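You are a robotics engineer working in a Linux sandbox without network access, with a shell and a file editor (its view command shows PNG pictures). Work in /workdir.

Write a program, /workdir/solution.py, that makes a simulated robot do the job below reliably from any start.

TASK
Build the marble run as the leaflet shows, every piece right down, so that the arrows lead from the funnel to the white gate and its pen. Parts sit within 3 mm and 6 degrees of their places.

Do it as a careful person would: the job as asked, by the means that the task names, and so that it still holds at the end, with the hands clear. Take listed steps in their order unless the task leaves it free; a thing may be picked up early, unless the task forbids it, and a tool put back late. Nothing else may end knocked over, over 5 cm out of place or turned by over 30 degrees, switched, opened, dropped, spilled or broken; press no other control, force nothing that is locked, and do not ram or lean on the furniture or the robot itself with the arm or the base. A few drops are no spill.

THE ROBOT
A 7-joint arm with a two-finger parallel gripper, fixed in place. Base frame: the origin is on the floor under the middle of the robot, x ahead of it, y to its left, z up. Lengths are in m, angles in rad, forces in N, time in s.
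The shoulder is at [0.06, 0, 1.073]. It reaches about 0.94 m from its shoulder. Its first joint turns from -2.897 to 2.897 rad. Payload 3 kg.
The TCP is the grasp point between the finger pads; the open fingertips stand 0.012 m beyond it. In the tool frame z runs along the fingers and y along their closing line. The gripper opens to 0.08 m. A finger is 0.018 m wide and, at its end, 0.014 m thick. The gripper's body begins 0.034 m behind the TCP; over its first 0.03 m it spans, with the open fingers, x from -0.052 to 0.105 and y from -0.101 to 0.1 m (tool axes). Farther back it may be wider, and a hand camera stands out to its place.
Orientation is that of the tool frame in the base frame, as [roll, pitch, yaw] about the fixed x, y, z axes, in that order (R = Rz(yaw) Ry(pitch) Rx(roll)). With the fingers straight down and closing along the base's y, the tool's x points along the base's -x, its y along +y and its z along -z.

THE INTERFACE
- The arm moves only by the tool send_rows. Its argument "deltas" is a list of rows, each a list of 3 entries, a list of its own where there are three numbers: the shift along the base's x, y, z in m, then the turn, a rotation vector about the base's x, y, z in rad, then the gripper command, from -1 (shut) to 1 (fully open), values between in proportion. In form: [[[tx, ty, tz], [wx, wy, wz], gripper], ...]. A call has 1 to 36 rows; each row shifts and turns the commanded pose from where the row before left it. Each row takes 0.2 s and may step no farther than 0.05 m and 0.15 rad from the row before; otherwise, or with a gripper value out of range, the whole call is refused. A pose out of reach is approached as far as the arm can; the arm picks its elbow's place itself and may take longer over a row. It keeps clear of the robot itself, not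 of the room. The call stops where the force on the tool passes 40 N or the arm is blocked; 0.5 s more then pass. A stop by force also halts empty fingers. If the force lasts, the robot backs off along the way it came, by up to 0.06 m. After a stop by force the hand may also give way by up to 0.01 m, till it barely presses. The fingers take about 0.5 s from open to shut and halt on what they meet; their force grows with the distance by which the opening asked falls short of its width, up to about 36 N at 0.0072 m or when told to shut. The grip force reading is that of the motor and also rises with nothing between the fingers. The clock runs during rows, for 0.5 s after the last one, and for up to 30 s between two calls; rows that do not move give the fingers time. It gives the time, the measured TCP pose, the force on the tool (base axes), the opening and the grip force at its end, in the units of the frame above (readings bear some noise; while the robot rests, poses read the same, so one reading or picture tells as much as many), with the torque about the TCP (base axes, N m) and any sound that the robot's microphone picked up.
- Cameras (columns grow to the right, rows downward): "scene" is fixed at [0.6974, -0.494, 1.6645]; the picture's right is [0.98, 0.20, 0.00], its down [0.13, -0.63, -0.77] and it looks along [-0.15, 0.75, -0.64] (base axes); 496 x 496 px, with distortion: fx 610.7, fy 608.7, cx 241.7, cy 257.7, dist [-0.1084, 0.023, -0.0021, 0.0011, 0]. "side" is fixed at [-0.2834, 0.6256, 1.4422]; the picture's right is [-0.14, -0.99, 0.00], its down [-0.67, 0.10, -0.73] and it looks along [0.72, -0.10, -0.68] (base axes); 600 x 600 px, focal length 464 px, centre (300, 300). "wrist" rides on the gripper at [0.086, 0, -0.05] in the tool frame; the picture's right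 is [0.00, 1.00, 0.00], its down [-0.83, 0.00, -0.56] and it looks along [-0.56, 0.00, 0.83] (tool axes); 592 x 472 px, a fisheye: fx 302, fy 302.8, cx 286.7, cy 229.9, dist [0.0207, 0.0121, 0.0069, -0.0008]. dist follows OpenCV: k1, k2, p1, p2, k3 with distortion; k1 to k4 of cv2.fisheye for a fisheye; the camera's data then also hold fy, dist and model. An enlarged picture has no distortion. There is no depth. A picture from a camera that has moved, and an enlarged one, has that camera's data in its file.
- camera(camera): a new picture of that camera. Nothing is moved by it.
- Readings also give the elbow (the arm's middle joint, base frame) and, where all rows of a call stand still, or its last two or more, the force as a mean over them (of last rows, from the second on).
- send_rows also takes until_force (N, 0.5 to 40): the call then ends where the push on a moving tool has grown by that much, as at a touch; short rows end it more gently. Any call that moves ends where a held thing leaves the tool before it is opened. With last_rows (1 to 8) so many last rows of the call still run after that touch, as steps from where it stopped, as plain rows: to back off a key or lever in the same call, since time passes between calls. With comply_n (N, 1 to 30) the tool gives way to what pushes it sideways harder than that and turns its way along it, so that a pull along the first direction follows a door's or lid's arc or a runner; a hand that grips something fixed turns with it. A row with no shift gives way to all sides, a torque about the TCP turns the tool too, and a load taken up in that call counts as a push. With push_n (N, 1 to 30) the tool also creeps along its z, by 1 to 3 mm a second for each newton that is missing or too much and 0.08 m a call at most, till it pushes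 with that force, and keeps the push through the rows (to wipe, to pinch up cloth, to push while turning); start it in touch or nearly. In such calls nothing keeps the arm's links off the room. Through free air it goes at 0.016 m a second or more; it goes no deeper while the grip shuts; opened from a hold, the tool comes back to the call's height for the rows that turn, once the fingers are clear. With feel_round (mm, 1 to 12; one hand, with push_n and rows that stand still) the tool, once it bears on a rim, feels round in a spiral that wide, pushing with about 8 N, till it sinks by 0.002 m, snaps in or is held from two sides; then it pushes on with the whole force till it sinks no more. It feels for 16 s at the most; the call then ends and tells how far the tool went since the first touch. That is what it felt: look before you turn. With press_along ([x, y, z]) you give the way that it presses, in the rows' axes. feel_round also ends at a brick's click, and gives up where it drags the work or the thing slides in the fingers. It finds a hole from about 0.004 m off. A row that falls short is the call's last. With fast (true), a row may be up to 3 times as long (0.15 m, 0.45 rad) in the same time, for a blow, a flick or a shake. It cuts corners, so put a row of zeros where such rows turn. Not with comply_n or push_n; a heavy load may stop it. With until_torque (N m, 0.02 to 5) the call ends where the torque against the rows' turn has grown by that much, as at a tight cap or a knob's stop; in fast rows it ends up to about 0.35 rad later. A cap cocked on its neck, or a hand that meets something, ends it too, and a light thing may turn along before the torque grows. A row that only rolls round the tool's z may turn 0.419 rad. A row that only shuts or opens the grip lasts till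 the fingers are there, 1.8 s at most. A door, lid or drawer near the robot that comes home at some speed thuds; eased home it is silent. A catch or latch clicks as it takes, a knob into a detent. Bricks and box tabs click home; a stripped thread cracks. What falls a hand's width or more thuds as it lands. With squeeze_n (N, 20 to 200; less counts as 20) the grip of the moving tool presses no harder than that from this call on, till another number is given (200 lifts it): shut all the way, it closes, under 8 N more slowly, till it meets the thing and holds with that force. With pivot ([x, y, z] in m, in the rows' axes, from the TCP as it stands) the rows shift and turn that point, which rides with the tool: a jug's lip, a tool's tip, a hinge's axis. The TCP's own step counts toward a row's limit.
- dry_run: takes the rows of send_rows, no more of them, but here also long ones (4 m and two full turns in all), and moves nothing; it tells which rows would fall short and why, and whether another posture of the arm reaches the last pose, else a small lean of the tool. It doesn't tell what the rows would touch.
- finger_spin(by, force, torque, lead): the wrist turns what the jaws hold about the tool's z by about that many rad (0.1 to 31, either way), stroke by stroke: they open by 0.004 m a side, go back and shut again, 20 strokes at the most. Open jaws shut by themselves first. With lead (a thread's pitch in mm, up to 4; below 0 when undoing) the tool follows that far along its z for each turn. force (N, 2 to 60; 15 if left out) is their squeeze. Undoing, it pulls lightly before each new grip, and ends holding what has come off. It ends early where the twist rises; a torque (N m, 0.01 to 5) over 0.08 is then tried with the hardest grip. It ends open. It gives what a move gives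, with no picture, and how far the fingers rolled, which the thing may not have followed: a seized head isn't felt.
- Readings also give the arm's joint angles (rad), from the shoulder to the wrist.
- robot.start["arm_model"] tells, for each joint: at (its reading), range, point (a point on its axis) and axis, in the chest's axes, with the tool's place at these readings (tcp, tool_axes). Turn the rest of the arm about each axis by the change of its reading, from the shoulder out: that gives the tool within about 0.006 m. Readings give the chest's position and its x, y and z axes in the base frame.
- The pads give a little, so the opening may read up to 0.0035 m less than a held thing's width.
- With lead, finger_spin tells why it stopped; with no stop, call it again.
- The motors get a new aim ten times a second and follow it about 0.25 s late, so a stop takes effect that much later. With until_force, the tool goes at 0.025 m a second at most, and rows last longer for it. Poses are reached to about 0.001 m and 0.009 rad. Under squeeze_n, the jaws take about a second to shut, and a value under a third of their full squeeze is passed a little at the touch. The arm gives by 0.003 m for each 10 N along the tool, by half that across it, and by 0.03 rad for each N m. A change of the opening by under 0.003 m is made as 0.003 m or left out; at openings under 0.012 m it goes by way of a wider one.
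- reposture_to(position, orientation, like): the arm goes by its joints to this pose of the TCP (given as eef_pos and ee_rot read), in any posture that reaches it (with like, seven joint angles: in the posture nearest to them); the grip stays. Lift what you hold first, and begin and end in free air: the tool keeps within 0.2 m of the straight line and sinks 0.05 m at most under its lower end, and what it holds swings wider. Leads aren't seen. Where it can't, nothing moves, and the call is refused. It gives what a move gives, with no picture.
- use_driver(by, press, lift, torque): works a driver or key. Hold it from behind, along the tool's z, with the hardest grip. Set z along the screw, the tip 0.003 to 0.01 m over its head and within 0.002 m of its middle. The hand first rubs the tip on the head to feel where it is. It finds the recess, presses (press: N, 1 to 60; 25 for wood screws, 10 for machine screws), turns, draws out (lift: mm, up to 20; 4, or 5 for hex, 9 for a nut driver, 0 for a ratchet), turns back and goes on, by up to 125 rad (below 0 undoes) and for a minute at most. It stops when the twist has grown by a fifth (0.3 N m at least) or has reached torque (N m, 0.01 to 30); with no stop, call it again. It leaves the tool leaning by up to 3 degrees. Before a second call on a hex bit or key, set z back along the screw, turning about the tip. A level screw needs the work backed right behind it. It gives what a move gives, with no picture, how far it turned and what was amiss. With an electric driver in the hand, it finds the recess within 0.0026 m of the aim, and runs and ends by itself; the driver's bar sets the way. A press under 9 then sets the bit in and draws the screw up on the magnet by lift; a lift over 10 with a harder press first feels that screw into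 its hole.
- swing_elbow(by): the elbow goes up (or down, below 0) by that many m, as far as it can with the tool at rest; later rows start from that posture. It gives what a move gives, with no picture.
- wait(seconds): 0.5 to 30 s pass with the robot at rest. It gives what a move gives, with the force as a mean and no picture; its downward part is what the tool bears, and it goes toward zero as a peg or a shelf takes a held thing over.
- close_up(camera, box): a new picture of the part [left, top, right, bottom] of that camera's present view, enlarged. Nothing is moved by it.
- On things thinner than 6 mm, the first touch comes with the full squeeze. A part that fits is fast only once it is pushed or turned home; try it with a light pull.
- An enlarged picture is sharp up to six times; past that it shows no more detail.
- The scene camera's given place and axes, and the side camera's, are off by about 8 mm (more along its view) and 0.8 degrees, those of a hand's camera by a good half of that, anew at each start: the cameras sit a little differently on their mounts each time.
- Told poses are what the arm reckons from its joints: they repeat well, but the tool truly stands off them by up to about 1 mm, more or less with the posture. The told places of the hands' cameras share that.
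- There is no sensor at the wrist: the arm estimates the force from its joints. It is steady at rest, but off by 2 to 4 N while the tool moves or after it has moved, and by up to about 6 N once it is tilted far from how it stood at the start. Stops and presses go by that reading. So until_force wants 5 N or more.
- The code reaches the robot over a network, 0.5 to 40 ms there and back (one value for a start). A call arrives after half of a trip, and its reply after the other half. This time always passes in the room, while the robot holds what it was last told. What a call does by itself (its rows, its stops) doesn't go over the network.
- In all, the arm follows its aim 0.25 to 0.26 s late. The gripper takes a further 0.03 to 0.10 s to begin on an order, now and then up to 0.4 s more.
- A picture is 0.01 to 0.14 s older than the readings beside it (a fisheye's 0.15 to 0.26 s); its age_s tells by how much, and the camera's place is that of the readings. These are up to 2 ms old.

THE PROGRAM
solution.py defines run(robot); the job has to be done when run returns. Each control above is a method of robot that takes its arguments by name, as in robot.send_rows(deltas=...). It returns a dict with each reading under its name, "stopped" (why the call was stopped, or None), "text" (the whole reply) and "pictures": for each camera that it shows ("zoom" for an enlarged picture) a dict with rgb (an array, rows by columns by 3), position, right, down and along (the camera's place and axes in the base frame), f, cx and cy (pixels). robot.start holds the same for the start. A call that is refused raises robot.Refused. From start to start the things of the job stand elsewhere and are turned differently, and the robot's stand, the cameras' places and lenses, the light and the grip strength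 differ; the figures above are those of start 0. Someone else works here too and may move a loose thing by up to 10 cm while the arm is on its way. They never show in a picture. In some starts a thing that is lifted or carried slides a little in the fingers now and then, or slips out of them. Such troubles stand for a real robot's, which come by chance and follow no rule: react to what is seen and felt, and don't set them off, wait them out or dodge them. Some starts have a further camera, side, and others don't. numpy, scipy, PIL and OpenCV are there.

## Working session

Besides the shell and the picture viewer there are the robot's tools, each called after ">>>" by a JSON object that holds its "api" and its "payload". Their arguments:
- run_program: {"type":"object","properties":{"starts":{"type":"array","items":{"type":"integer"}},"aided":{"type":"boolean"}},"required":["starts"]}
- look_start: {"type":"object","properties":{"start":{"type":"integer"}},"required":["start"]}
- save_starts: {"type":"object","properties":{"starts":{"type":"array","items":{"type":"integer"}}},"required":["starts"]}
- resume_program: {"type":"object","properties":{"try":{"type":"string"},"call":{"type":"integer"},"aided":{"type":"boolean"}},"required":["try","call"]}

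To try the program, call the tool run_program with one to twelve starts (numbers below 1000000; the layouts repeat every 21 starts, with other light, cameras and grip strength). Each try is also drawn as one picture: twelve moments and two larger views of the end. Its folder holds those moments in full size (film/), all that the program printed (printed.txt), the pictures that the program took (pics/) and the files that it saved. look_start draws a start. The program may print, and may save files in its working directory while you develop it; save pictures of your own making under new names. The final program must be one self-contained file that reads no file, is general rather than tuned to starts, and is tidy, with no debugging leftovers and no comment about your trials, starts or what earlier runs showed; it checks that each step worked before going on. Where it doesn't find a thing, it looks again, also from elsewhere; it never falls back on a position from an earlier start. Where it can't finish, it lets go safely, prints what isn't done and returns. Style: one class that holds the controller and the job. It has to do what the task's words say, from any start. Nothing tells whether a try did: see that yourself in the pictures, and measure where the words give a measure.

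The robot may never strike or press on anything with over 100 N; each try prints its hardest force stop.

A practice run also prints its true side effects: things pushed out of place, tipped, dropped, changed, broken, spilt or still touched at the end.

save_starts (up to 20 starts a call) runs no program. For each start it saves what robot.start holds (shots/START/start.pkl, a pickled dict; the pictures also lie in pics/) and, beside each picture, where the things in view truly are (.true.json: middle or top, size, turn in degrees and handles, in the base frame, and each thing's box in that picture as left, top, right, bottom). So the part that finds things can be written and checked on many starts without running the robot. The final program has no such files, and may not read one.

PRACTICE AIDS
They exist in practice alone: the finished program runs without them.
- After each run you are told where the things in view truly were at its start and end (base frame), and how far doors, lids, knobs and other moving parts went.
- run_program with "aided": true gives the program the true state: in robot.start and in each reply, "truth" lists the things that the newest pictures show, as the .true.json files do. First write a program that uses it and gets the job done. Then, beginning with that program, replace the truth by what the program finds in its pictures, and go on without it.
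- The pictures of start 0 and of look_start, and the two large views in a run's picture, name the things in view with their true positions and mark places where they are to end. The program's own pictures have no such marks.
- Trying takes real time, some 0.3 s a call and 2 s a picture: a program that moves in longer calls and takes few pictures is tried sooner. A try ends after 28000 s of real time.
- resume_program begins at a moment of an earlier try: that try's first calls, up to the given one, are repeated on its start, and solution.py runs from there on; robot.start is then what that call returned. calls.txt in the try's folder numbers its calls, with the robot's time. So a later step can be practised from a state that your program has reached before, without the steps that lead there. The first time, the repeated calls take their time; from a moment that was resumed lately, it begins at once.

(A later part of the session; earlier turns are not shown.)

```bash
cd /workdir && python lg.py 025 -b -q | sed -E 's/^\[[0-9]+\] //; s/ (run>build>advance|[a-z_]+>[a-z_]+>[a-z_]+)$//' | grep -v "^SURVEY" | awk '{k=$0; sub(/pic [0-9]+/,"",k); if(k ~ /^(TRUE|SETBACK no|PLAN none|SETBACK there)/ && seen[k]++) next; print}' | cut -c1-170
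```

```text
== 025_start6
5 green t0 fin (0.1 0.0)  <pick green 0.03 0.4 [89]>
SETBACK the green chute isnt where it was pic 89
 <show green 0.07 0.3 [92, 93, 91, 96]> <show green 0.09 0.7 [101, 99]>
6 yellow t0 fin (4.9 5.0)  L-0.4 w33.8 DROP z928
TRUE [(yellow, [0.441, 0.454, 0.866], 0, -69.0)]
6 yellow t0 fin (5.0 5.0)  L-0.5 w33.6 DROP z947
SETBACK the run isnt where it was pic 149
 L-0.1 <track True (-2.9 2.8 0.3)(0.0 0.1 0.3) 0.27> <show green 0.02 0.7 [156, 154]> <show green 0.01 1.6 [159, 161]> <show red 0.02 0.3 [151, 152, 155, 157]> <show red 
TRUE [(white, [0.47, 0.513, 0.771], 90, -20.0)]
1 blue t90 park (5.2 5.0)  L-0.7 w33.1 DROP z868
2 white t90 park (30.1 60.0)  L0.0 w33.1 DROP z884
PLAN none 2 white L0.2 w25.6 DROP z829
PLAN none 2 white L-0.2 w25.6 DROP z826
SETBACK there is no way to take the white gate pic 485
END 2 clock 3468.8
   min swings 22 insp 0.64 refi 0.64 pick 0.03 hold 0.65 sock 0.0 track 0.27 find 0.72 show -0.04 worst [0.9, -1.3]
== 025_start7
2 white t0 fin (15.0 15.0)  L-0.8 w31.6 DROP z846
TRUE [(white, [0.602, 0.175, 0.762], 90, -137.0)]
SETBACK no white gate was found pic 56
 <insp white 0.07 4.7 [70, 72]>
SETBACK the white gate isnt where it was pic 72
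 <insp white 0.08 1.5 [86, 88]>
SETBACK the white gate isnt where it was pic 88
PLAN none 2 white L0.2 w23.0 DROP z873
2 white t88 park (2.2 0.0)  <pick white 0.01 0.4 [161]>
SETBACK the white gate isnt where it was pic 161
 <show white 0.0 0.1 [163, 167, 164]> <show white 0.01 0.9 [171, 173]>
2 white t90 park (5.2 5.0)  L-0.6 w30.4 L-1.0 <insp white 0.68 4.0 [181, 183]>
4 red t0 fin (0.1 0.0)  L-0.1 w23.4 DROP z876 <show purple 0.39 0.8 [215, 216, 219, 214, 221]>
TRUE [(red, [0.557, 0.312, 0.789], 88, -52.0)]
SETBACK no red chute was found pic 221
4 red t88 park (33.6 55.0)  L-0.8 w30.8 DROP z912
4 red t93 park (33.4 60.0)  L-0.4 w30.8 DROP z881
PLAN none 4 red L-0.2 w32.0 DROP z860
PLAN none 4 red L-0.9 w23.4 <meas purple 0.01 2.1 [364]> <meas purple 0.03 0.3 [364]>
SETBACK the purple chute sits oddly in the hand pic 364
   follow True False short (-0.0 0.1 0.2) q [2.3, -0.5, -2.1, 2.2, -0.6, 0.7, -0.3] F [-1.2, 0.3, -0.3]
   follow True False short (-0.2 -0.4 -0.1) q [2.8, -0.3, -2.5, 2.2, -0.2, 0.6, -0.6] F [-0.9, -1.0, 0.6]
   follow True False short (0.0 1.0 0.4) q [2.5, -0.7, -2.2, 1.8, -0.6, 1.0, -1.6] F [-0.5, 0.6, -0.9]
   follow True False short (0.2 -0.5 -0.3) q [2.7, -0.6, -2.5, 1.8, -0.3, 0.9, -1.8] F [0.3, 1.0, -0.3]
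   follow True False short (0.6 0.5 0.8) q [2.6, -0.9, -2.2, 1.8, -0.8, 1.0, -2.3] F [0.9, -1.4, 1.3]
   follow True False short (-0.5 0.2 -0.1) q [2.8, -0.8, -2.4, 1.9, -0.6, 0.9, -2.4] F [0.2, -3.0, 1.6]
   follow True False short (0.5 -0.4 0.2) q [2.8, -0.8, -2.4, 1.9, -0.7, 0.9, -2.4] F [-1.1, 1.3, 2.3]
   follow True False short (0.1 0.1 -0.4) q [2.8, -0.8, -2.4, 1.9, -0.7, 0.9, -2.4] F [1.3, 0.7, 1.1]
   follow True False short (0.2 -0.0 0.2) q [2.7, -0.8, -2.4, 1.8, -0.7, 0.9, -2.4] F [-1.2, 1.5, -0.1]
   follow True False short (-0.4 0.1 0.9) q [2.6, -1.0, -2.2, 1.8, -1.0, 0.9, -2.3] F [0.2, -0.6, 2.5]
   follow True False short (-0.3 0.7 -0.3) q [2.6, -1.0, -2.2, 1.8, -1.0, 1.0, -2.3] F [-0.8, 0.4, -0.3]
   follow True False short (-0.2 -0.1 0.5) q [2.6, -1.0, -2.2, 1.8, -1.0, 1.0, -2.3] F [-0.3, -0.4, -1.1]
   follow True False short (0.3 -0.2 -0.2) q [2.8, -0.8, -2.4, 1.9, -0.7, 0.8, -2.4] F [-0.6, 1.0, -1.4]
   follow True False short (0.5 0.5 0.1) q [2.8, -0.8, -2.4, 1.8, -0.7, 0.9, -2.4] F [0.5, 2.4, -0.5]
   follow True False short (-0.2 -0.4 0.4) q [2.7, -0.9, -2.4, 1.8, -0.8, 0.9, -2.4] F [0.2, 1.0, -0.8]
   follow True False short (0.0 -0.3 0.4) q [2.7, -0.9, -2.3, 1.8, -0.8, 0.9, -2.4] F [-1.8, -0.4, 1.6]
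   follow False stopped in row 10: the force on the tool changed by as much as was asked; the commanded pose now lies on the r short (-1.0 -0.4 -6.6) q [2.6, -1.0, -2.2, 
   follow True False short (0.4 0.4 -0.0) q [2.6, -1.0, -2.1, 1.8, -0.9, 1.0, -2.3] F [-1.4, -1.8, 0.5]
   follow True False short (0.2 0.1 -0.1) q [2.6, -0.3, -2.0, 2.4, -0.6, 0.7, 1.9] F [1.0, -0.6, -0.4]
   follow True False short (-0.1 0.2 -0.1) q [2.8, -0.2, -2.1, 2.4, -0.4, 0.7, 1.9] F [-0.7, -1.4, 0.0]
PLAN none 4 red L-0.7 w23.4 DROP z818
   follow True False short (-0.3 0.4 -0.8) q [2.3, -0.5, -2.1, 2.2, -0.6, 0.7, -0.4] F [-0.7, -0.5, 1.3]
   follow True False short (-0.2 0.6 0.1) q [2.9, -0.3, -2.6, 2.2, -0.1, 0.6, -0.6] F [0.5, 0.2, 0.9]
   follow True False short (-0.9 0.2 -0.4) q [2.5, -0.7, -2.2, 1.8, -0.6, 1.0, -1.6] F [-0.6, 0.4, -0.9]
   follow True False short (-0.5 0.2 -0.0) q [2.8, -0.6, -2.5, 1.8, -0.3, 0.9, -1.8] F [0.2, -1.5, 1.1]
   follow True False short (0.7 0.0 0.1) q [2.6, -0.9, -2.2, 1.8, -0.8, 1.0, -2.3] F [0.5, -0.6, 0.0]
   follow True False short (-0.0 -0.2 -0.2) q [2.7, -0.8, -2.4, 1.9, -0.7, 0.9, -2.4] F [0.4, 1.0, -1.0]
   follow True False short (0.9 0.1 0.6) q [2.7, -0.8, -2.4, 1.9, -0.7, 0.9, -2.4] F [0.7, 0.8, 2.1]
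   follow True False short (-0.3 -0.2 -0.9) q [2.7, -0.8, -2.3, 1.8, -0.7, 0.9, -2.4] F [-0.6, 0.8, -1.4]
   follow True False short (-0.3 -0.2 -0.2) q [2.7, -0.9, -2.3, 1.8, -0.8, 0.9, -2.4] F [-0.6, 0.0, 1.8]
   follow True False short (-0.5 -0.3 0.6) q [2.6, -1.0, -2.2, 1.8, -1.0, 1.0, -2.3] F [0.5, 0.5, 0.7]
   follow True False short (0.6 0.5 0.4) q [2.6, -1.0, -2.2, 1.8, -1.0, 1.0, -2.3] F [1.3, 0.8, -3.0]
   follow True False short (-0.1 -0.1 -0.2) q [2.6, -1.0, -2.2, 1.8, -1.0, 1.0, -2.3] F [2.2, 0.0, -1.7]
   follow True False short (0.0 -0.7 -0.1) q [2.8, -0.8, -2.4, 1.9, -0.7, 0.9, -2.4] F [1.3, -0.5, -0.2]
   follow True False short (0.0 0.6 0.2) q [2.8, -0.8, -2.4, 1.8, -0.7, 0.9, -2.4] F [0.7, 0.4, -2.1]
   follow True False short (-0.4 -0.8 -0.7) q [2.7, -0.9, -2.4, 1.8, -0.8, 0.9, -2.4] F [0.5, 0.2, -1.2]
   follow True False short (-0.2 0.3 -0.0) q [2.7, -0.9, -2.3, 1.8, -0.8, 0.9, -2.4] F [0.6, 2.0, -0.9]
   follow False stopped in row 11: the force on the tool changed by as much as was asked; the commanded pose now lies on the r short (-0.7 0.5 -6.6) q [2.6, -1.0, -2.2, 1
   follow True False short (0.0 -0.4 0.1) q [2.6, -1.0, -2.1, 1.8, -0.9, 1.0, -2.3] F [0.9, 0.5, -1.3]
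   follow True False short (-0.2 0.1 -0.6) q [2.6, -0.3, -1.9, 2.4, -0.6, 0.7, 1.9] F [-0.8, 1.6, 0.5]
   follow True False short (-0.5 -0.0 0.0) q [2.8, -0.2, -2.1, 2.4, -0.4, 0.7, 1.8] F [-0.4, -0.9, 1.4]
PLAN none 4 red L0.1 w23.0 DROP z818
   follow True False short (0.3 0.2 0.9) q [2.3, -0.5, -2.1, 2.2, -0.6, 0.7, -0.3] F [-0.3, 0.4, 0.6]
   follow True False short (0.2 0.0 0.4) q [2.8, -0.3, -2.6, 2.2, -0.1, 0.6, -0.6] F [1.5, -1.7, 0.6]
   follow True False short (0.1 -0.0 -0.0) q [2.5, -0.7, -2.2, 1.8, -0.6, 1.0, -1.6] F [0.2, -0.8, -2.2]
   follow True False short (-0.2 0.3 0.3) q [2.8, -0.6, -2.5, 1.8, -0.3, 0.9, -1.8] F [1.2, -0.2, 1.2]
   follow True False short (0.5 0.2 -0.1) q [2.6, -0.8, -2.2, 1.9, -0.9, 0.9, -2.3] F [0.7, -0.9, 1.5]
   follow True False short (-0.1 0.9 0.1) q [2.8, -0.7, -2.4, 1.9, -0.7, 0.7, -2.4] F [0.7, -0.9, -0.6]
   follow True False short (-0.2 0.3 -0.0) q [2.8, -0.7, -2.4, 1.9, -0.7, 0.7, -2.4] F [0.9, -0.5, 0.5]
   follow True False short (0.2 0.0 -0.1) q [2.8, -0.8, -2.4, 1.9, -0.8, 0.8, -2.3] F [1.7, 0.2, 2.0]
   follow True False short (0.4 -0.5 -0.2) q [2.7, -0.8, -2.4, 1.9, -0.8, 0.8, -2.3] F [0.9, 0.4, -0.3]
   follow True False short (-0.1 0.2 0.1) q [2.7, -0.8, -2.4, 1.9, -0.8, 0.8, -2.3] F [-0.2, 2.1, 2.0]
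   follow True False short (-0.2 0.0 0.3) q [2.6, -1.0, -2.2, 1.9, -1.1, 0.9, -2.2] F [1.2, -0.2, 2.9]
   follow True False short (0.2 0.3 0.5) q [2.6, -1.0, -2.2, 1.9, -1.1, 0.9, -2.2] F [-0.2, 0.0, -2.6]
   follow True False short (-0.2 -0.0 -0.2) q [2.6, -1.0, -2.2, 1.9, -1.1, 0.9, -2.2] F [0.3, -0.8, -0.7]
   follow True False short (0.5 -1.0 0.4) q [2.8, -0.8, -2.5, 1.9, -0.7, 0.7, -2.4] F [1.2, -0.3, -1.3]
   follow True False short (0.4 0.6 -0.1) q [2.8, -0.8, -2.4, 1.9, -0.8, 0.7, -2.3] F [2.4, -0.7, -1.5]
   follow True False short (-0.9 0.3 -0.2) q [2.8, -0.8, -2.4, 1.9, -0.8, 0.7, -2.3] F [1.5, -0.4, 0.4]
   follow True False short (0.6 -0.2 0.1) q [2.7, -0.8, -2.4, 1.9, -0.8, 0.8, -2.3] F [-1.0, -1.4, -0.4]
   follow True False short (-0.8 0.6 0.1) q [2.7, -0.8, -2.4, 1.9, -0.8, 0.8, -2.3] F [-0.1, 0.2, 0.0]
   follow True False short (0.0 -0.4 0.3) q [2.7, -0.9, -2.3, 1.9, -0.9, 0.8, -2.3] F [1.5, 0.1, -0.4]
   follow False stopped in row 10: the force on the tool changed by as much as was asked; the commanded pose now lies on the r short (-0.4 -0.4 -6.3) q [2.6, -1.0, -2.2, 
   follow True False short (-0.2 0.7 -0.8) q [2.6, -0.9, -2.1, 1.9, -1.0, 0.9, -2.2] F [0.3, -1.0, -2.1]
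   follow True False short (-0.1 0.6 1.6) q [2.6, -0.3, -1.9, 2.4, -0.6, 0.7, 1.9] F [3.6, -0.2, -0.9]
   follow True False short (-0.2 0.1 0.4) q [2.7, -0.2, -2.1, 2.4, -0.4, 0.7, 1.8] F [0.4, 1.2, -2.5]
   follow True False short (-0.2 -0.3 0.5) q [2.3, -0.5, -2.1, 2.2, -0.6, 0.7, -0.3] F [1.4, -1.1, 0.4]
   follow True False short (-0.1 -0.0 0.2) q [2.7, -0.3, -2.5, 2.2, -0.2, 0.6, -0.6] F [1.4, -1.4, 0.7]
   follow True False short (-0.1 0.4 0.9) q [2.5, -0.7, -2.2, 1.8, -0.6, 1.0, -1.6] F [0.6, -0.1, 0.4]
   follow True False short (0.4 -0.7 0.3) q [2.7, -0.6, -2.4, 1.8, -0.3, 0.9, -1.8] F [-0.3, 1.7, 0.2]
   follow True False short (0.4 -0.4 0.9) q [2.6, -0.8, -2.2, 1.9, -0.9, 0.9, -2.3] F [0.1, 1.1, -1.3]
   follow True False short (-0.2 -0.2 -0.4) q [2.8, -0.7, -2.4, 1.9, -0.7, 0.7, -2.4] F [-1.2, 0.3, 1.9]
   follow True False short (-0.5 0.1 -0.4) q [2.8, -0.8, -2.4, 1.9, -0.7, 0.7, -2.4] F [1.4, -0.5, 1.0]
   follow True False short (-0.5 -0.4 0.8) q [2.8, -0.8, -2.4, 1.9, -0.8, 0.8, -2.3] F [0.5, -1.5, -2.0]
   follow True False short (0.5 -0.1 -0.6) q [2.7, -0.8, -2.4, 1.9, -0.8, 0.8, -2.3] F [-1.0, 0.0, -0.6]
   follow True False short (-0.4 0.4 0.6) q [2.7, -0.8, -2.4, 1.9, -0.8, 0.8, -2.3] F [1.1, 1.1, -0.5]
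   follow True False short (-0.2 0.0 0.4) q [2.7, -0.8, -2.3, 1.9, -0.8, 0.8, -2.3] F [1.5, 1.4, -1.3]
   follow True False short (0.1 -0.1 0.2) q [2.6, -1.0, -2.2, 1.9, -1.1, 0.8, -2.2] F [-0.4, 1.4, 1.6]
   follow True False short (0.5 0.5 0.4) q [2.6, -1.0, -2.2, 1.9, -1.0, 0.9, -2.2] F [1.0, -1.4, -1.8]
   follow True False short (-0.0 -0.2 0.2) q [2.6, -1.0, -2.2, 1.9, -1.0, 0.9, -2.2] F [0.6, -2.2, -1.6]
   follow True False short (0.1 0.2 -0.6) q [2.8, -0.8, -2.4, 1.9, -0.8, 0.8, -2.3] F [-1.1, 1.0, -1.7]
   follow True False short (-0.1 -0.2 -0.4) q [2.7, -0.8, -2.4, 1.9, -0.8, 0.8, -2.3] F [2.2, -1.7, 1.0]
   follow True False short (-0.2 0.2 -0.6) q [2.7, -0.8, -2.4, 1.9, -0.8, 0.8, -2.3] F [0.0, -1.4, -0.2]
   follow True False short (0.2 -0.2 0.4) q [2.7, -0.9, -2.4, 1.9, -0.9, 0.8, -2.3] F [0.2, 1.1, -1.3]
   follow False stopped in row 10: the force on the tool changed by as much as was asked; the commanded pose now lies on the r short (-0.8 -0.3 -6.7) q [2.6, -1.0, -2.2, 
   follow True False short (0.2 0.2 -0.2) q [2.6, -0.9, -2.2, 1.9, -1.0, 0.9, -2.2] F [-0.2, -0.9, -1.1]
   follow True False short (0.9 -0.3 -0.4) q [2.6, -0.3, -1.9, 2.4, -0.6, 0.7, 1.9] F [1.6, -0.3, -0.4]
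   follow True False short (0.6 -0.3 -0.5) q [2.7, -0.2, -2.0, 2.4, -0.4, 0.7, 1.8] F [2.8, 0.1, -0.3]
   follow True False short (0.2 -0.1 0.3) q [2.3, -0.5, -2.0, 2.2, -0.6, 0.7, -0.3] F [0.4, 1.8, -0.6]
   follow True False short (-0.0 -0.4 0.2) q [2.7, -0.3, -2.4, 2.2, -0.2, 0.6, -0.6] F [0.7, 0.4, -1.6]
   follow True False short (0.3 0.2 0.8) q [2.5, -0.7, -2.2, 1.8, -0.6, 1.0, -1.6] F [-2.4, 1.5, -0.4]
   follow True False short (0.4 -0.0 0.6) q [2.7, -0.6, -2.5, 1.8, -0.3, 0.9, -1.8] F [0.4, -0.4, -2.2]
   follow True False short (0.1 0.4 0.7) q [2.6, -0.9, -2.2, 1.8, -0.8, 1.0, 0.8] F [1.7, -0.2, -0.2]
   follow True False short (-0.4 0.5 -0.0) q [2.8, -0.7, -2.4, 1.9, -0.6, 0.9, 0.7] F [0.4, 1.7, 0.7]
   follow True False short (0.2 0.6 0.1) q [2.8, -0.8, -2.4, 1.9, -0.6, 0.9, 0.7] F [0.8, 1.0, -0.8]
   follow True False short (0.1 0.0 0.2) q [2.8, -0.8, -2.4, 1.9, -0.7, 0.9, 0.7] F [-0.4, 0.7, 1.6]
   follow True False short (0.0 0.1 -0.1) q [2.7, -0.8, -2.4, 1.9, -0.7, 0.9, 0.7] F [1.5, -0.6, 2.5]
   follow True False short (-0.1 -0.2 0.3) q [2.6, -1.0, -2.2, 1.8, -1.0, 0.9, 0.9] F [-0.2, 1.4, -0.1]
   follow True False short (-0.5 0.2 0.4) q [2.6, -1.0, -2.2, 1.8, -0.9, 1.0, 0.9] F [0.9, 0.5, 1.1]
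   follow True False short (0.1 -0.3 0.2) q [2.6, -1.0, -2.2, 1.8, -0.9, 1.0, 0.9] F [0.7, 0.0, 0.1]
   follow True False short (0.9 -0.5 0.5) q [2.8, -0.8, -2.4, 1.9, -0.7, 0.8, 0.7] F [1.3, 1.8, 0.0]
   follow True False short (0.1 0.1 0.2) q [2.8, -0.8, -2.4, 1.8, -0.7, 0.9, 0.7] F [-0.6, 1.3, -0.3]
   follow True False short (-0.8 -0.6 -0.7) q [2.7, -0.9, -2.4, 1.8, -0.8, 0.9, 0.8] F [-0.7, 1.8, -0.9]
   follow True False short (-0.5 0.6 0.4) q [2.7, -0.9, -2.3, 1.8, -0.8, 0.9, 0.8] F [1.6, -1.0, 0.6]
   follow True False short (-0.1 0.3 0.4) q [2.7, -0.9, -2.3, 1.8, -0.8, 0.9, 0.8] F [0.5, 0.4, -3.9]
   follow False stopped in row 9: the force on the tool changed by as much as was asked; the commanded pose now lies on the ro short (0.2 0.2 -6.6) q [2.7, -1.0, -2.3, 1.
   follow True False short (0.1 -0.3 -0.2) q [2.6, -0.9, -2.2, 1.8, -0.9, 1.0, 0.8] F [-0.6, -1.6, -0.1]
   follow True False short (-0.2 1.1 0.1) q [2.5, -0.3, -1.8, 2.4, -0.7, 0.7, 1.9] F [0.5, -0.4, 0.5]
   follow True False short (0.1 -0.1 0.2) q [2.6, -0.3, -1.9, 2.4, -0.6, 0.7, 1.8] F [1.5, 0.5, 0.0]
   follow True False short (-0.5 1.2 0.8) q [2.3, -0.5, -2.1, 2.2, -0.6, 0.7, -0.4] F [1.1, 1.6, 1.4]
   follow True False short (-0.3 0.4 -0.5) q [2.5, -0.4, -2.3, 2.2, -0.3, 0.6, -0.5] F [-0.5, -1.4, -0.7]
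   follow True False short (-0.1 -0.1 -0.3) q [2.5, -0.8, -2.1, 1.8, -0.6, 1.0, -1.6] F [-0.1, 0.1, -1.4]
   follow True False short (-0.4 0.1 -0.0) q [2.8, -0.5, -2.5, 1.8, -0.3, 0.9, -1.8] F [1.7, -0.1, -1.8]
   follow True False short (0.1 0.4 -0.7) q [2.6, -0.9, -2.2, 1.8, -0.8, 1.0, 0.8] F [1.8, 1.6, 0.6]
   follow True False short (0.1 -0.1 0.2) q [2.8, -0.7, -2.4, 1.9, -0.6, 0.9, 0.7] F [1.0, -1.8, 0.5]
   follow True False short (0.4 0.2 -0.3) q [2.8, -0.8, -2.4, 1.9, -0.6, 0.8, 0.7] F [1.9, 1.8, 1.7]
   follow True False short (0.3 -0.2 -0.4) q [2.8, -0.8, -2.4, 1.9, -0.7, 0.8, 0.7] F [1.0, -0.3, -0.1]
   follow True False short (0.1 -0.2 -0.7) q [2.7, -0.8, -2.4, 1.9, -0.7, 0.9, 0.7] F [0.5, 1.2, 1.2]
   follow True False short (-0.1 -0.3 0.1) q [2.6, -1.0, -2.2, 1.8, -1.0, 0.9, 0.9] F [0.0, -0.6, 0.7]
   follow True False short (0.2 0.5 0.5) q [2.6, -1.0, -2.2, 1.8, -0.9, 1.0, 0.9] F [-1.4, -0.6, -0.1]
   follow True False short (0.2 0.3 0.0) q [2.6, -1.0, -2.2, 1.8, -0.9, 1.0, 0.9] F [-0.2, 0.1, -1.8]
   follow True False short (0.3 -0.1 0.1) q [2.8, -0.8, -2.4, 1.9, -0.7, 0.9, 0.7] F [0.7, 1.5, 0.9]
   follow True False short (0.1 0.1 -0.1) q [2.8, -0.8, -2.4, 1.8, -0.7, 0.9, 0.8] F [2.4, -1.3, -1.9]
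   follow True False short (0.1 -0.1 -0.3) q [2.7, -0.9, -2.4, 1.8, -0.8, 0.9, 0.8] F [0.6, 0.1, -1.2]
   follow True False short (-0.4 0.1 0.1) q [2.7, -0.9, -2.3, 1.8, -0.8, 0.9, 0.8] F [-1.6, -1.5, -1.3]
< truncated lines 163-229 >
... [2.6, -1.0, -2.2, 1.8, -0.9, 1.0, 0.8] F [1.7, -0.5, -0.1]
   follow True False short (-0.5 -0.3 0.4) q [2.8, -0.8, -2.4, 1.9, -0.7, 0.8, 0.7] F [-1.3, -0.7, -0.7]
   follow True False short (0.5 0.7 -0.2) q [2.8, -0.8, -2.4, 1.8, -0.7, 0.8, 0.7] F [0.5, -1.1, -1.3]
   follow True False short (-0.1 0.3 0.2) q [2.7, -0.9, -2.4, 1.8, -0.7, 0.9, 0.8] F [0.9, -1.7, -0.4]
   follow True False short (0.2 -0.0 -0.3) q [2.7, -0.9, -2.3, 1.8, -0.8, 0.9, 0.8] F [-0.1, -0.3, 0.5]
   follow False stopped in row 11: the force on the tool changed by as much as was asked; the commanded pose now lies on the r short (-1.2 -0.2 -6.6) q [2.6, -1.0, -2.2, 
   follow True False short (-0.2 0.8 -0.6) q [2.6, -1.0, -2.2, 1.8, -0.9, 1.0, 0.8] F [-1.5, -0.9, 0.1]
   follow True False short (-0.2 0.8 1.3) q [2.1, -0.5, -1.6, 2.6, -0.9, 0.7, 1.2] F [1.3, -0.6, 0.0]
   follow True False short (0.2 0.4 0.6) q [2.0, -0.5, -1.6, 2.6, -0.8, 0.7, -0.3] F [0.1, 0.0, -0.1]
   follow True False short (-0.0 0.0 0.8) q [2.4, -0.4, -2.2, 2.2, -0.4, 0.7, -0.4] F [1.1, 0.7, 0.3]
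   follow True False short (0.1 0.2 0.8) q [2.5, -0.4, -2.3, 2.2, -0.4, 0.6, -0.5] F [0.5, -1.7, -0.2]
   follow True False short (0.9 -0.4 -0.2) q [2.5, -0.8, -2.1, 1.8, -0.7, 1.0, -1.6] F [0.9, -1.4, 0.9]
   follow True False short (-0.2 0.2 0.2) q [2.8, -0.6, -2.5, 1.8, -0.3, 0.9, -1.8] F [-2.7, 0.4, 1.7]
   follow True False short (0.2 -0.2 0.8) q [2.6, -0.8, -2.2, 1.9, -0.9, 0.9, 0.9] F [1.2, -1.0, 0.9]
   follow True False short (0.3 -0.1 0.3) q [2.8, -0.7, -2.4, 1.9, -0.7, 0.7, 0.8] F [1.3, -0.1, 0.6]
   follow True False short (-0.2 0.6 -0.0) q [2.8, -0.7, -2.4, 1.9, -0.7, 0.7, 0.8] F [-0.4, -0.8, 1.2]
   follow True False short (-0.0 0.2 -0.0) q [2.8, -0.8, -2.4, 1.9, -0.8, 0.8, 0.8] F [-0.2, -0.5, 1.7]
   follow True False short (-0.1 -0.6 -0.5) q [2.7, -0.8, -2.4, 1.9, -0.8, 0.8, 0.8] F [0.2, -0.6, 1.5]
   follow True False short (-0.1 -0.4 -0.4) q [2.7, -0.8, -2.4, 1.9, -0.8, 0.8, 0.8] F [1.4, 0.4, 0.5]
   follow True False short (0.6 0.4 0.6) q [2.7, -0.8, -2.3, 1.9, -0.8, 0.8, 0.8] F [-0.1, -1.4, -0.7]
   follow True False short (-0.0 0.8 1.1) q [2.6, -1.0, -2.2, 1.9, -1.1, 0.9, 0.9] F [1.1, -0.2, 0.8]
   follow True False short (0.1 0.1 0.1) q [2.6, -1.0, -2.2, 1.9, -1.0, 0.9, 0.9] F [2.0, -0.4, -3.0]
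   follow True False short (0.2 0.3 0.3) q [2.6, -1.0, -2.2, 1.9, -1.0, 0.9, 0.9] F [0.9, -0.6, -0.2]
   follow True False short (-0.2 -0.0 0.5) q [2.8, -0.8, -2.4, 1.9, -0.8, 0.7, 0.8] F [1.3, -0.8, -0.3]
   follow True False short (0.4 0.2 0.2) q [2.7, -0.8, -2.4, 1.9, -0.8, 0.7, 0.8] F [-0.1, -1.3, 0.8]
   follow True False short (0.2 -0.2 -0.7) q [2.7, -0.8, -2.4, 1.9, -0.8, 0.8, 0.8] F [0.7, -0.5, -1.1]
   follow True False short (0.3 -0.1 -0.2) q [2.7, -0.9, -2.4, 1.9, -0.9, 0.8, 0.9] F [-0.7, -0.6, -0.4]
   follow False stopped in row 11: the force on the tool changed by as much as was asked; the commanded pose now lies on the r short (-0.4 0.0 -6.4) q [2.6, -1.0, -2.2, 1
   follow True False short (0.1 0.6 -0.0) q [2.6, -0.9, -2.2, 1.9, -1.0, 0.9, 0.9] F [-0.6, -1.0, -0.7]
   follow True False short (-0.3 0.6 0.0) q [2.1, -0.5, -1.5, 2.6, -0.9, 0.7, 1.2] F [1.0, 0.7, 0.7]
   follow True False short (0.4 -0.0 0.0) q [2.0, -0.6, -1.6, 2.5, -0.8, 0.7, -0.2] F [0.7, 0.4, -1.1]
   follow True False short (0.1 -0.3 -0.1) q [1.9, -0.2, -1.5, 2.6, -0.3, 0.5, -0.6] F [1.3, -2.4, -1.0]
   follow True False short (-0.4 0.6 0.4) q [2.4, -0.4, -2.2, 2.2, -0.4, 0.7, -0.4] F [-2.3, -0.1, -1.4]
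   follow True False short (-0.0 0.2 0.2) q [2.5, -0.4, -2.3, 2.2, -0.4, 0.6, -0.5] F [-1.0, -1.0, 0.2]
   follow True False short (-0.6 -0.5 0.7) q [2.5, -0.7, -2.2, 1.8, -0.6, 1.0, -1.6] F [0.4, -0.7, 0.3]
   follow True False short (-0.5 -0.2 0.2) q [2.8, -0.5, -2.6, 1.8, -0.2, 0.9, -1.8] F [2.3, -0.9, -0.3]
   follow True False short (0.4 -0.2 1.0) q [2.6, -0.9, -2.2, 1.8, -0.8, 1.0, 0.8] F [0.8, -0.7, 1.3]
   follow True False short (0.2 0.1 -0.1) q [2.8, -0.7, -2.4, 1.9, -0.6, 0.9, 0.7] F [-0.2, -1.2, -1.8]
   follow True False short (0.4 -0.9 -0.5) q [2.8, -0.8, -2.4, 1.9, -0.6, 0.9, 0.7] F [-0.6, -1.5, 2.1]
   follow True False short (-0.3 0.8 0.2) q [2.8, -0.8, -2.4, 1.9, -0.7, 0.9, 0.7] F [-1.3, 0.4, -0.3]
   follow True False short (-0.3 -0.0 -0.0) q [2.7, -0.8, -2.4, 1.9, -0.7, 0.9, 0.7] F [1.2, 0.4, 0.9]
   follow True False short (0.4 0.0 0.7) q [2.6, -1.0, -2.2, 1.8, -1.0, 1.0, 0.9] F [-0.6, -2.5, 1.5]
   follow True False short (0.2 -0.1 0.4) q [2.6, -1.0, -2.2, 1.8, -1.0, 1.0, 0.9] F [-1.1, 0.2, -1.2]
   follow True False short (-0.6 -0.2 0.3) q [2.6, -1.0, -2.2, 1.8, -1.0, 1.0, 0.9] F [-1.0, 0.2, -1.2]
   follow True False short (0.3 -0.1 -0.4) q [2.8, -0.8, -2.4, 1.8, -0.7, 0.9, 0.7] F [1.2, 0.5, -2.2]
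   follow True False short (-0.9 0.4 0.4) q [2.8, -0.8, -2.4, 1.8, -0.7, 0.9, 0.8] F [-0.2, -0.5, -0.3]
   follow True False short (-0.1 0.0 -0.4) q [2.8, -0.9, -2.4, 1.8, -0.8, 0.9, 0.8] F [0.7, -1.9, 1.4]
   follow True False short (0.0 0.3 -0.1) q [2.7, -0.9, -2.3, 1.8, -0.8, 0.9, 0.8] F [1.3, 0.6, -1.3]
   follow False stopped in row 11: the force on the tool changed by as much as was asked; the commanded pose now lies on the r short (-0.4 -0.3 -6.5) q [2.6, -1.0, -2.2, 
   follow True False short (-0.1 0.2 0.1) q [2.6, -1.0, -2.2, 1.8, -0.9, 1.0, 0.9] F [-1.3, 1.1, -3.2]
   follow True False short (0.3 0.4 0.5) q [2.1, -0.5, -1.6, 2.6, -0.9, 0.7, 1.2] F [-0.4, -2.0, -0.4]
   follow True False short (-0.0 0.5 0.3) q [2.0, -0.6, -1.6, 2.5, -0.9, 0.7, -0.2] F [0.5, 0.0, 1.3]
   follow True False short (0.1 -0.1 0.2) q [2.5, -0.4, -2.2, 2.2, -0.4, 0.7, -0.5] F [-0.7, -1.3, 1.1]
   follow True False short (-0.4 0.7 -0.0) q [2.5, -0.4, -2.3, 2.2, -0.3, 0.6, -0.5] F [0.9, -1.4, -0.6]
   follow True False short (-0.2 0.1 -0.6) q [2.5, -0.8, -2.1, 1.8, -0.6, 1.0, -1.6] F [1.7, -0.1, -0.6]
   follow True False short (0.1 -0.2 0.3) q [2.8, -0.5, -2.5, 1.8, -0.3, 0.9, -1.8] F [-0.7, -1.2, 0.3]
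   follow True False short (-0.3 -0.2 0.4) q [2.6, -0.9, -2.2, 1.8, -0.8, 1.0, 0.8] F [1.3, 0.5, 1.5]
   follow True False short (-0.4 0.1 -0.3) q [2.8, -0.7, -2.4, 1.9, -0.6, 0.8, 0.7] F [0.4, -1.7, 0.6]
   follow True False short (0.5 0.1 0.7) q [2.8, -0.8, -2.4, 1.9, -0.6, 0.8, 0.7] F [-0.1, -0.7, -0.8]
   follow True False short (-0.4 -0.0 -0.6) q [2.8, -0.8, -2.4, 1.9, -0.7, 0.9, 0.7] F [1.3, 0.1, -0.3]
   follow True False short (0.1 0.8 0.0) q [2.7, -0.8, -2.4, 1.9, -0.7, 0.9, 0.7] F [0.5, -0.9, -0.7]
   follow True False short (0.1 -0.6 0.0) q [2.7, -0.8, -2.4, 1.9, -0.7, 0.9, 0.8] F [-0.5, -1.4, 0.3]
   follow True False short (0.0 -0.5 -0.2) q [2.7, -0.8, -2.3, 1.8, -0.7, 0.9, 0.8] F [-0.7, 0.8, 0.5]
   follow True False short (0.2 -0.4 1.0) q [2.6, -1.0, -2.2, 1.8, -1.0, 0.9, 0.9] F [0.1, -0.6, 1.2]
   follow True False short (-0.1 0.2 -0.1) q [2.6, -1.0, -2.2, 1.8, -1.0, 1.0, 0.9] F [1.4, -1.4, -1.8]
   follow True False short (-0.3 -0.4 0.2) q [2.6, -1.0, -2.2, 1.8, -1.0, 1.0, 0.9] F [1.4, -1.4, -1.7]
   follow True False short (-0.1 0.0 0.1) q [2.8, -0.8, -2.4, 1.9, -0.7, 0.8, 0.7] F [-0.1, 0.4, 0.7]
   follow True False short (-0.3 -0.7 0.1) q [2.8, -0.8, -2.4, 1.8, -0.7, 0.9, 0.8] F [1.8, -0.1, -0.2]
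   follow True False short (-0.1 0.5 0.3) q [2.8, -0.9, -2.4, 1.8, -0.8, 0.9, 0.8] F [0.8, 0.8, -0.6]
   follow True False short (-0.3 0.3 0.0) q [2.7, -0.9, -2.4, 1.8, -0.8, 0.9, 0.8] F [0.4, 0.0, 0.2]
   follow True False short (-0.2 0.2 0.1) q [2.7, -0.9, -2.3, 1.8, -0.8, 0.9, 0.8] F [0.5, -1.6, -1.6]
   follow False stopped in row 10: the force on the tool changed by as much as was asked; the commanded pose now lies on the r short (-0.7 0.0 -6.4) q [2.6, -1.0, -2.2, 1
   follow True False short (-0.8 0.1 -0.1) q [2.6, -1.0, -2.1, 1.8, -1.0, 1.0, 0.9] F [-0.1, -1.3, 0.0]
   follow True False short (0.9 0.8 0.4) q [2.1, -0.6, -1.6, 2.6, -1.0, 0.8, 1.3] F [1.4, -1.1, 0.5]
   follow True False short (-0.3 0.8 0.9) q [2.0, -0.4, -1.6, 2.6, -0.7, 0.6, -0.3] F [0.0, 1.0, 1.0]
   follow True False short (-0.5 0.1 0.6) q [1.9, -0.2, -1.5, 2.6, -0.3, 0.5, -0.6] F [1.1, -1.4, 1.9]
   follow True False short (0.1 -1.0 0.7) q [2.4, -0.4, -2.2, 2.2, -0.5, 0.7, -0.4] F [0.0, -0.3, 0.1]
   follow True False short (0.1 0.2 0.2) q [2.8, -0.3, -2.6, 2.2, -0.1, 0.6, -0.6] F [0.4, -1.9, 0.4]
   follow True False short (0.3 0.1 0.5) q [2.5, -0.7, -2.2, 1.8, -0.6, 1.0, -1.6] F [2.0, -1.1, -0.3]
   follow True False short (0.1 0.0 0.4) q [2.7, -0.6, -2.4, 1.8, -0.3, 0.9, -1.8] F [0.9, -1.1, 0.5]
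   follow True False short (0.1 -0.1 -0.5) q [2.6, -0.9, -2.2, 1.8, -0.8, 1.0, -2.3] F [0.6, -1.4, 0.9]
   follow True False short (-0.1 -0.3 -0.7) q [2.8, -0.7, -2.5, 1.9, -0.6, 0.8, -2.5] F [0.6, -0.9, -0.8]
   follow True False short (-0.4 -0.1 0.5) q [2.8, -0.8, -2.4, 1.9, -0.6, 0.8, -2.5] F [0.8, 0.4, 0.9]
   follow True False short (0.1 -0.3 0.2) q [2.8, -0.8, -2.4, 1.9, -0.7, 0.8, -2.4] F [-0.6, -0.9, -0.4]
   follow True False short (-0.0 -0.1 0.3) q [2.8, -0.8, -2.4, 1.9, -0.7, 0.8, -2.4] F [-2.6, -1.2, 1.2]
   follow True False short (0.5 0.3 0.8) q [2.6, -1.0, -2.2, 1.8, -1.0, 0.9, -2.3] F [1.1, -1.9, 2.1]
   follow True False short (0.1 0.1 0.1) q [2.6, -1.0, -2.2, 1.8, -0.9, 1.0, -2.3] F [1.1, -0.3, -0.9]
   follow True False short (-0.1 -0.1 0.2) q [2.6, -1.0, -2.2, 1.8, -0.9, 1.0, -2.3] F [1.1, 0.2, -0.6]
   follow True False short (0.2 0.2 0.1) q [2.8, -0.8, -2.4, 1.9, -0.7, 0.8, -2.4] F [-0.3, 1.3, -1.2]
   follow True False short (0.3 0.7 0.2) q [2.8, -0.8, -2.4, 1.8, -0.7, 0.8, -2.4] F [2.0, 0.6, -1.1]
   follow True False short (-0.6 0.6 0.2) q [2.8, -0.9, -2.4, 1.8, -0.7, 0.9, -2.4] F [0.4, -0.5, -0.7]
   follow True False short (-0.4 -0.4 -0.6) q [2.7, -0.9, -2.4, 1.8, -0.8, 0.9, -2.4] F [-0.5, -2.5, -2.6]
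   follow True False short (0.1 -0.5 0.1) q [2.7, -0.9, -2.3, 1.8, -0.8, 0.9, -2.4] F [1.2, 0.9, 0.7]
   follow True False short (-0.2 -0.0 -0.3) q [2.7, -0.9, -2.3, 1.8, -0.8, 0.9, -2.3] F [1.5, 1.6, 1.4]
   follow False stopped in row 11: the force on the tool changed by as much as was asked; the commanded pose now lies on the r short (-0.5 -0.5 -6.8) q [2.6, -1.0, -2.2, 
   follow True False short (0.7 0.0 -0.0) q [2.6, -1.0, -2.2, 1.8, -0.9, 1.0, -2.3] F [-0.3, -0.2, -0.2]
   follow True False short (-0.0 0.2 -0.2) q [2.6, -0.9, -2.1, 1.8, -0.9, 1.0, -2.3] F [1.8, -0.3, -1.6]
END 4 clock 5988.9
   min swings 178 insp 0.07 refi 0.61 pick 0.01 hold 0.03 sock 0.56 track 0.56 find 0.75 show 0.0 worst [1.0, 1.2]
== 025_start8
3 blue t0 fin (5.0 5.0)  L-0.8 w30.6 <meas blue 0.18 0.2 [60]> <meas blue 0.27 0.2 [60]> <meas blue 0.26 0.3 [61]> L11.8
SETBACK the blue tube didnt go in pic 61
 L3.4 <show blue 0.16 1.5 [66, 67, 65, 64, 68]> <show blue 0.02 1.6 [71, 73]>
6 yellow t0 fin (0.2 0.0)  L-1.2 w31.2 DROP z899
TRUE [(yellow, [0.507, 0.389, 0.846], 0, 14.0)]
   follow False stopped in row 1: the force on the tool passed its limit at 42 N (the readings are from after the stop); the c short (-5.2 -1.1 -10.3) q [0.8, 0.4, -0.1, 
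SETBACK the arm was held up pic 128
   follow False stopped in row 1: the force on the tool passed its limit at 53 N (the readings are from after the stop); the c short (-3.8 -1.2 -7.9) q [0.9, 0.4, -0.2, 2
SETBACK the arm was held up pic 147
SETBACK the base isnt where it was pic 155
 <show green 0.01 1.9 [165, 167]> <show red 0.07 0.9 [161]> <show red 0.08 1.6 [171, 169]> <show blue -0.01 1.3 [158, 157, 163]> <show blue 0.15 0.4 [175, 173]> <show whi
TRUE [(blue, [0.446, 0.482, 0.769], 113, -129.0), (white, [0.529, 0.418, 0.768], 112, -39.0)]
0 blue t0 fin (9.8 10.0)  L-0.8 w31.2 DROP z873
TRUE [(blue, [0.446, 0.481, 0.769], 113, -129.0), (white, [0.53, 0.418, 0.768], 112, -39.0)]
1 blue t0 fin (9.9 10.0)  L-0.5 w30.3 DROP z874
TRUE [(blue, [0.448, 0.485, 0.768], 110, -129.0), (white, [0.53, 0.418, 0.768], 111, -38.0)]
TRUE [(blue, [0.448, 0.485, 0.768], 110, -129.0)]
 <insp white 0.21 5.9 [334, 336]>
SETBACK the white gate isnt where it was pic 336
 <insp white -0.02 2.5 [350, 352]>
SETBACK the white gate isnt where it was pic 352
TRUE [(white, [0.53, 0.418, 0.768], 111, -38.0)]
 <insp white 0.0 2.0 [378, 380]>
SETBACK the white gate isnt where it was pic 380
 <insp white 0.09 8.4 [394, 396]>
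SETBACK the white gate isnt where it was pic 396
 <show blue 0.39 1.3 [413, 419, 420]>
END 2 clock 2736.8
   min swings 22 insp -0.02 refi 0.61 pick 0.72 hold 0.27 sock 0.5 track 0.28 find 0.77 show -0.01 worst [0.7, -2.2]
== 025_start12
0 blue t0 fin (0.1 0.0)  L-0.9 w30.4 DROP z845
TRUE [(blue, [0.39, 0.571, 0.775], 0, -98.0)]
0 blue t0 fin (10.0 10.0)  L-0.8 w30.4 L13.1
SETBACK the blue tube didnt go in pic 38
 DROP z875
TRUE [(blue, [-0.208, 0.788, 0.059], 90, 67.0)]
0 blue t0 fin (0.1 0.0)  L-0.0 w30.0 DROP z887
1 blue t92 park (31.7 60.0)  <pick blue -0.01 0.0 [91]>
SETBACK the blue tube isnt where it was pic 91
 <show blue -0.0 1.5 [97, 96, 95, 98]> <show blue 0.02 0.1 [101, 103]>
2 white t0 fin (9.8 10.0)  L-0.3 w30.0 DROP z870
TRUE [(blue, [-0.208, 0.788, 0.059], 90, 67.0), (white, [0.527, 0.216, 0.756], 72, -41.0)]
SETBACK no blue tube was found pic 172
END 3 clock 1890.3
   min swings 20 insp 0.69 refi 0.71 pick -0.01 hold 0.58 sock 0.63 track 0.57 show -0.0 find 0.73 worst [0.6, 0.6]
== 025_start16
0 blue t0 fin (10.0 10.0)  <pick blue -0.02 0.2 [22]>
SETBACK the blue tube isnt where it was pic 22
 <show blue -0.04 0.2 [28, 27, 29]> <show blue 0.05 1.1 [34, 32]>
3 blue t0 fin (0.1 0.0)  L-0.4 w34.4 DROP z896
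7 orange t0 fin (5.0 5.0)  L-0.9 w25.8 DROP z956
7 orange t90 park (54.9 35.0)  L-0.6 w33.0 <meas orange 0.04 0.9 [191]> <meas orange 0.38 0.1 [191]> DROP z851
7 orange t90 park (40.0 50.0)  L-0.1 w33.3 DROP z845
7 orange t0 fin (5.1 5.0)  L-0.6 w25.8 DROP z960 <show green 0.3 0.7 [241, 243]>
TRUE [(green, [0.311, 0.481, 0.86], 0, -42.0), (orange, [0.305, 0.472, 0.908], 0, 138.0)]
SETBACK no green chute was found pic 243
END 6 clock 2077.1
   min insp 0.71 refi 0.71 pick -0.02 track 0.51 show -0.04 hold 0.38 sock 0.56 find 0.71 swings 21 worst [1.3, 1.0]
== 025_start18
0 blue t0 fin (10.3 10.0)  L-0.9 w32.6 DROP z827
3 blue t0 fin (14.8 15.0)  L-1.2 w32.3 DROP z870
5 green t0 fin (0.0 0.0)  L-0.9 w24.3 L4.1 seat[-0.6, 0.3, -0.3] yaw0.2
6 yellow t0 fin (4.8 5.0)  L-0.3 w33.0 DROP z893
6 yellow t0 fin (9.9 10.0)  L-0.4 w33.0 DROP z915
10 purple t0 fin (10.0 10.0)  L-0.9 w24.3 DROP z1002 <show yellow 0.04 0.4 [199]> <show yellow 0.11 0.7 [208, 210]>
10 purple t0 fin (0.2 0.0)  L-0.7 w24.3 L0.4 seat[0.5, 0.4, -0.2] yaw-0.4 <insp yellow 0.17 3.6 [235, 237]>
SETBACK the yellow tube isnt where it was pic 237
TRUE [(yellow, [0.397, -0.302, 0.012], 90, 87.0)]
SETBACK no yellow tube was found pic 245
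 <insp yellow 0.05 0.9 [259, 261]>
SETBACK the yellow tube isnt where it was pic 261
 <insp yellow 0.05 1.7 [335, 337]>
SETBACK the yellow tube isnt where it was pic 337
END 11 clock 2202.4
   min swings 36 insp 0.05 refi 0.61 pick 0.61 track 0.41 show 0.04 hold 0.58 sock 0.27 find 0.63 worst [1.7, 1.9]
```

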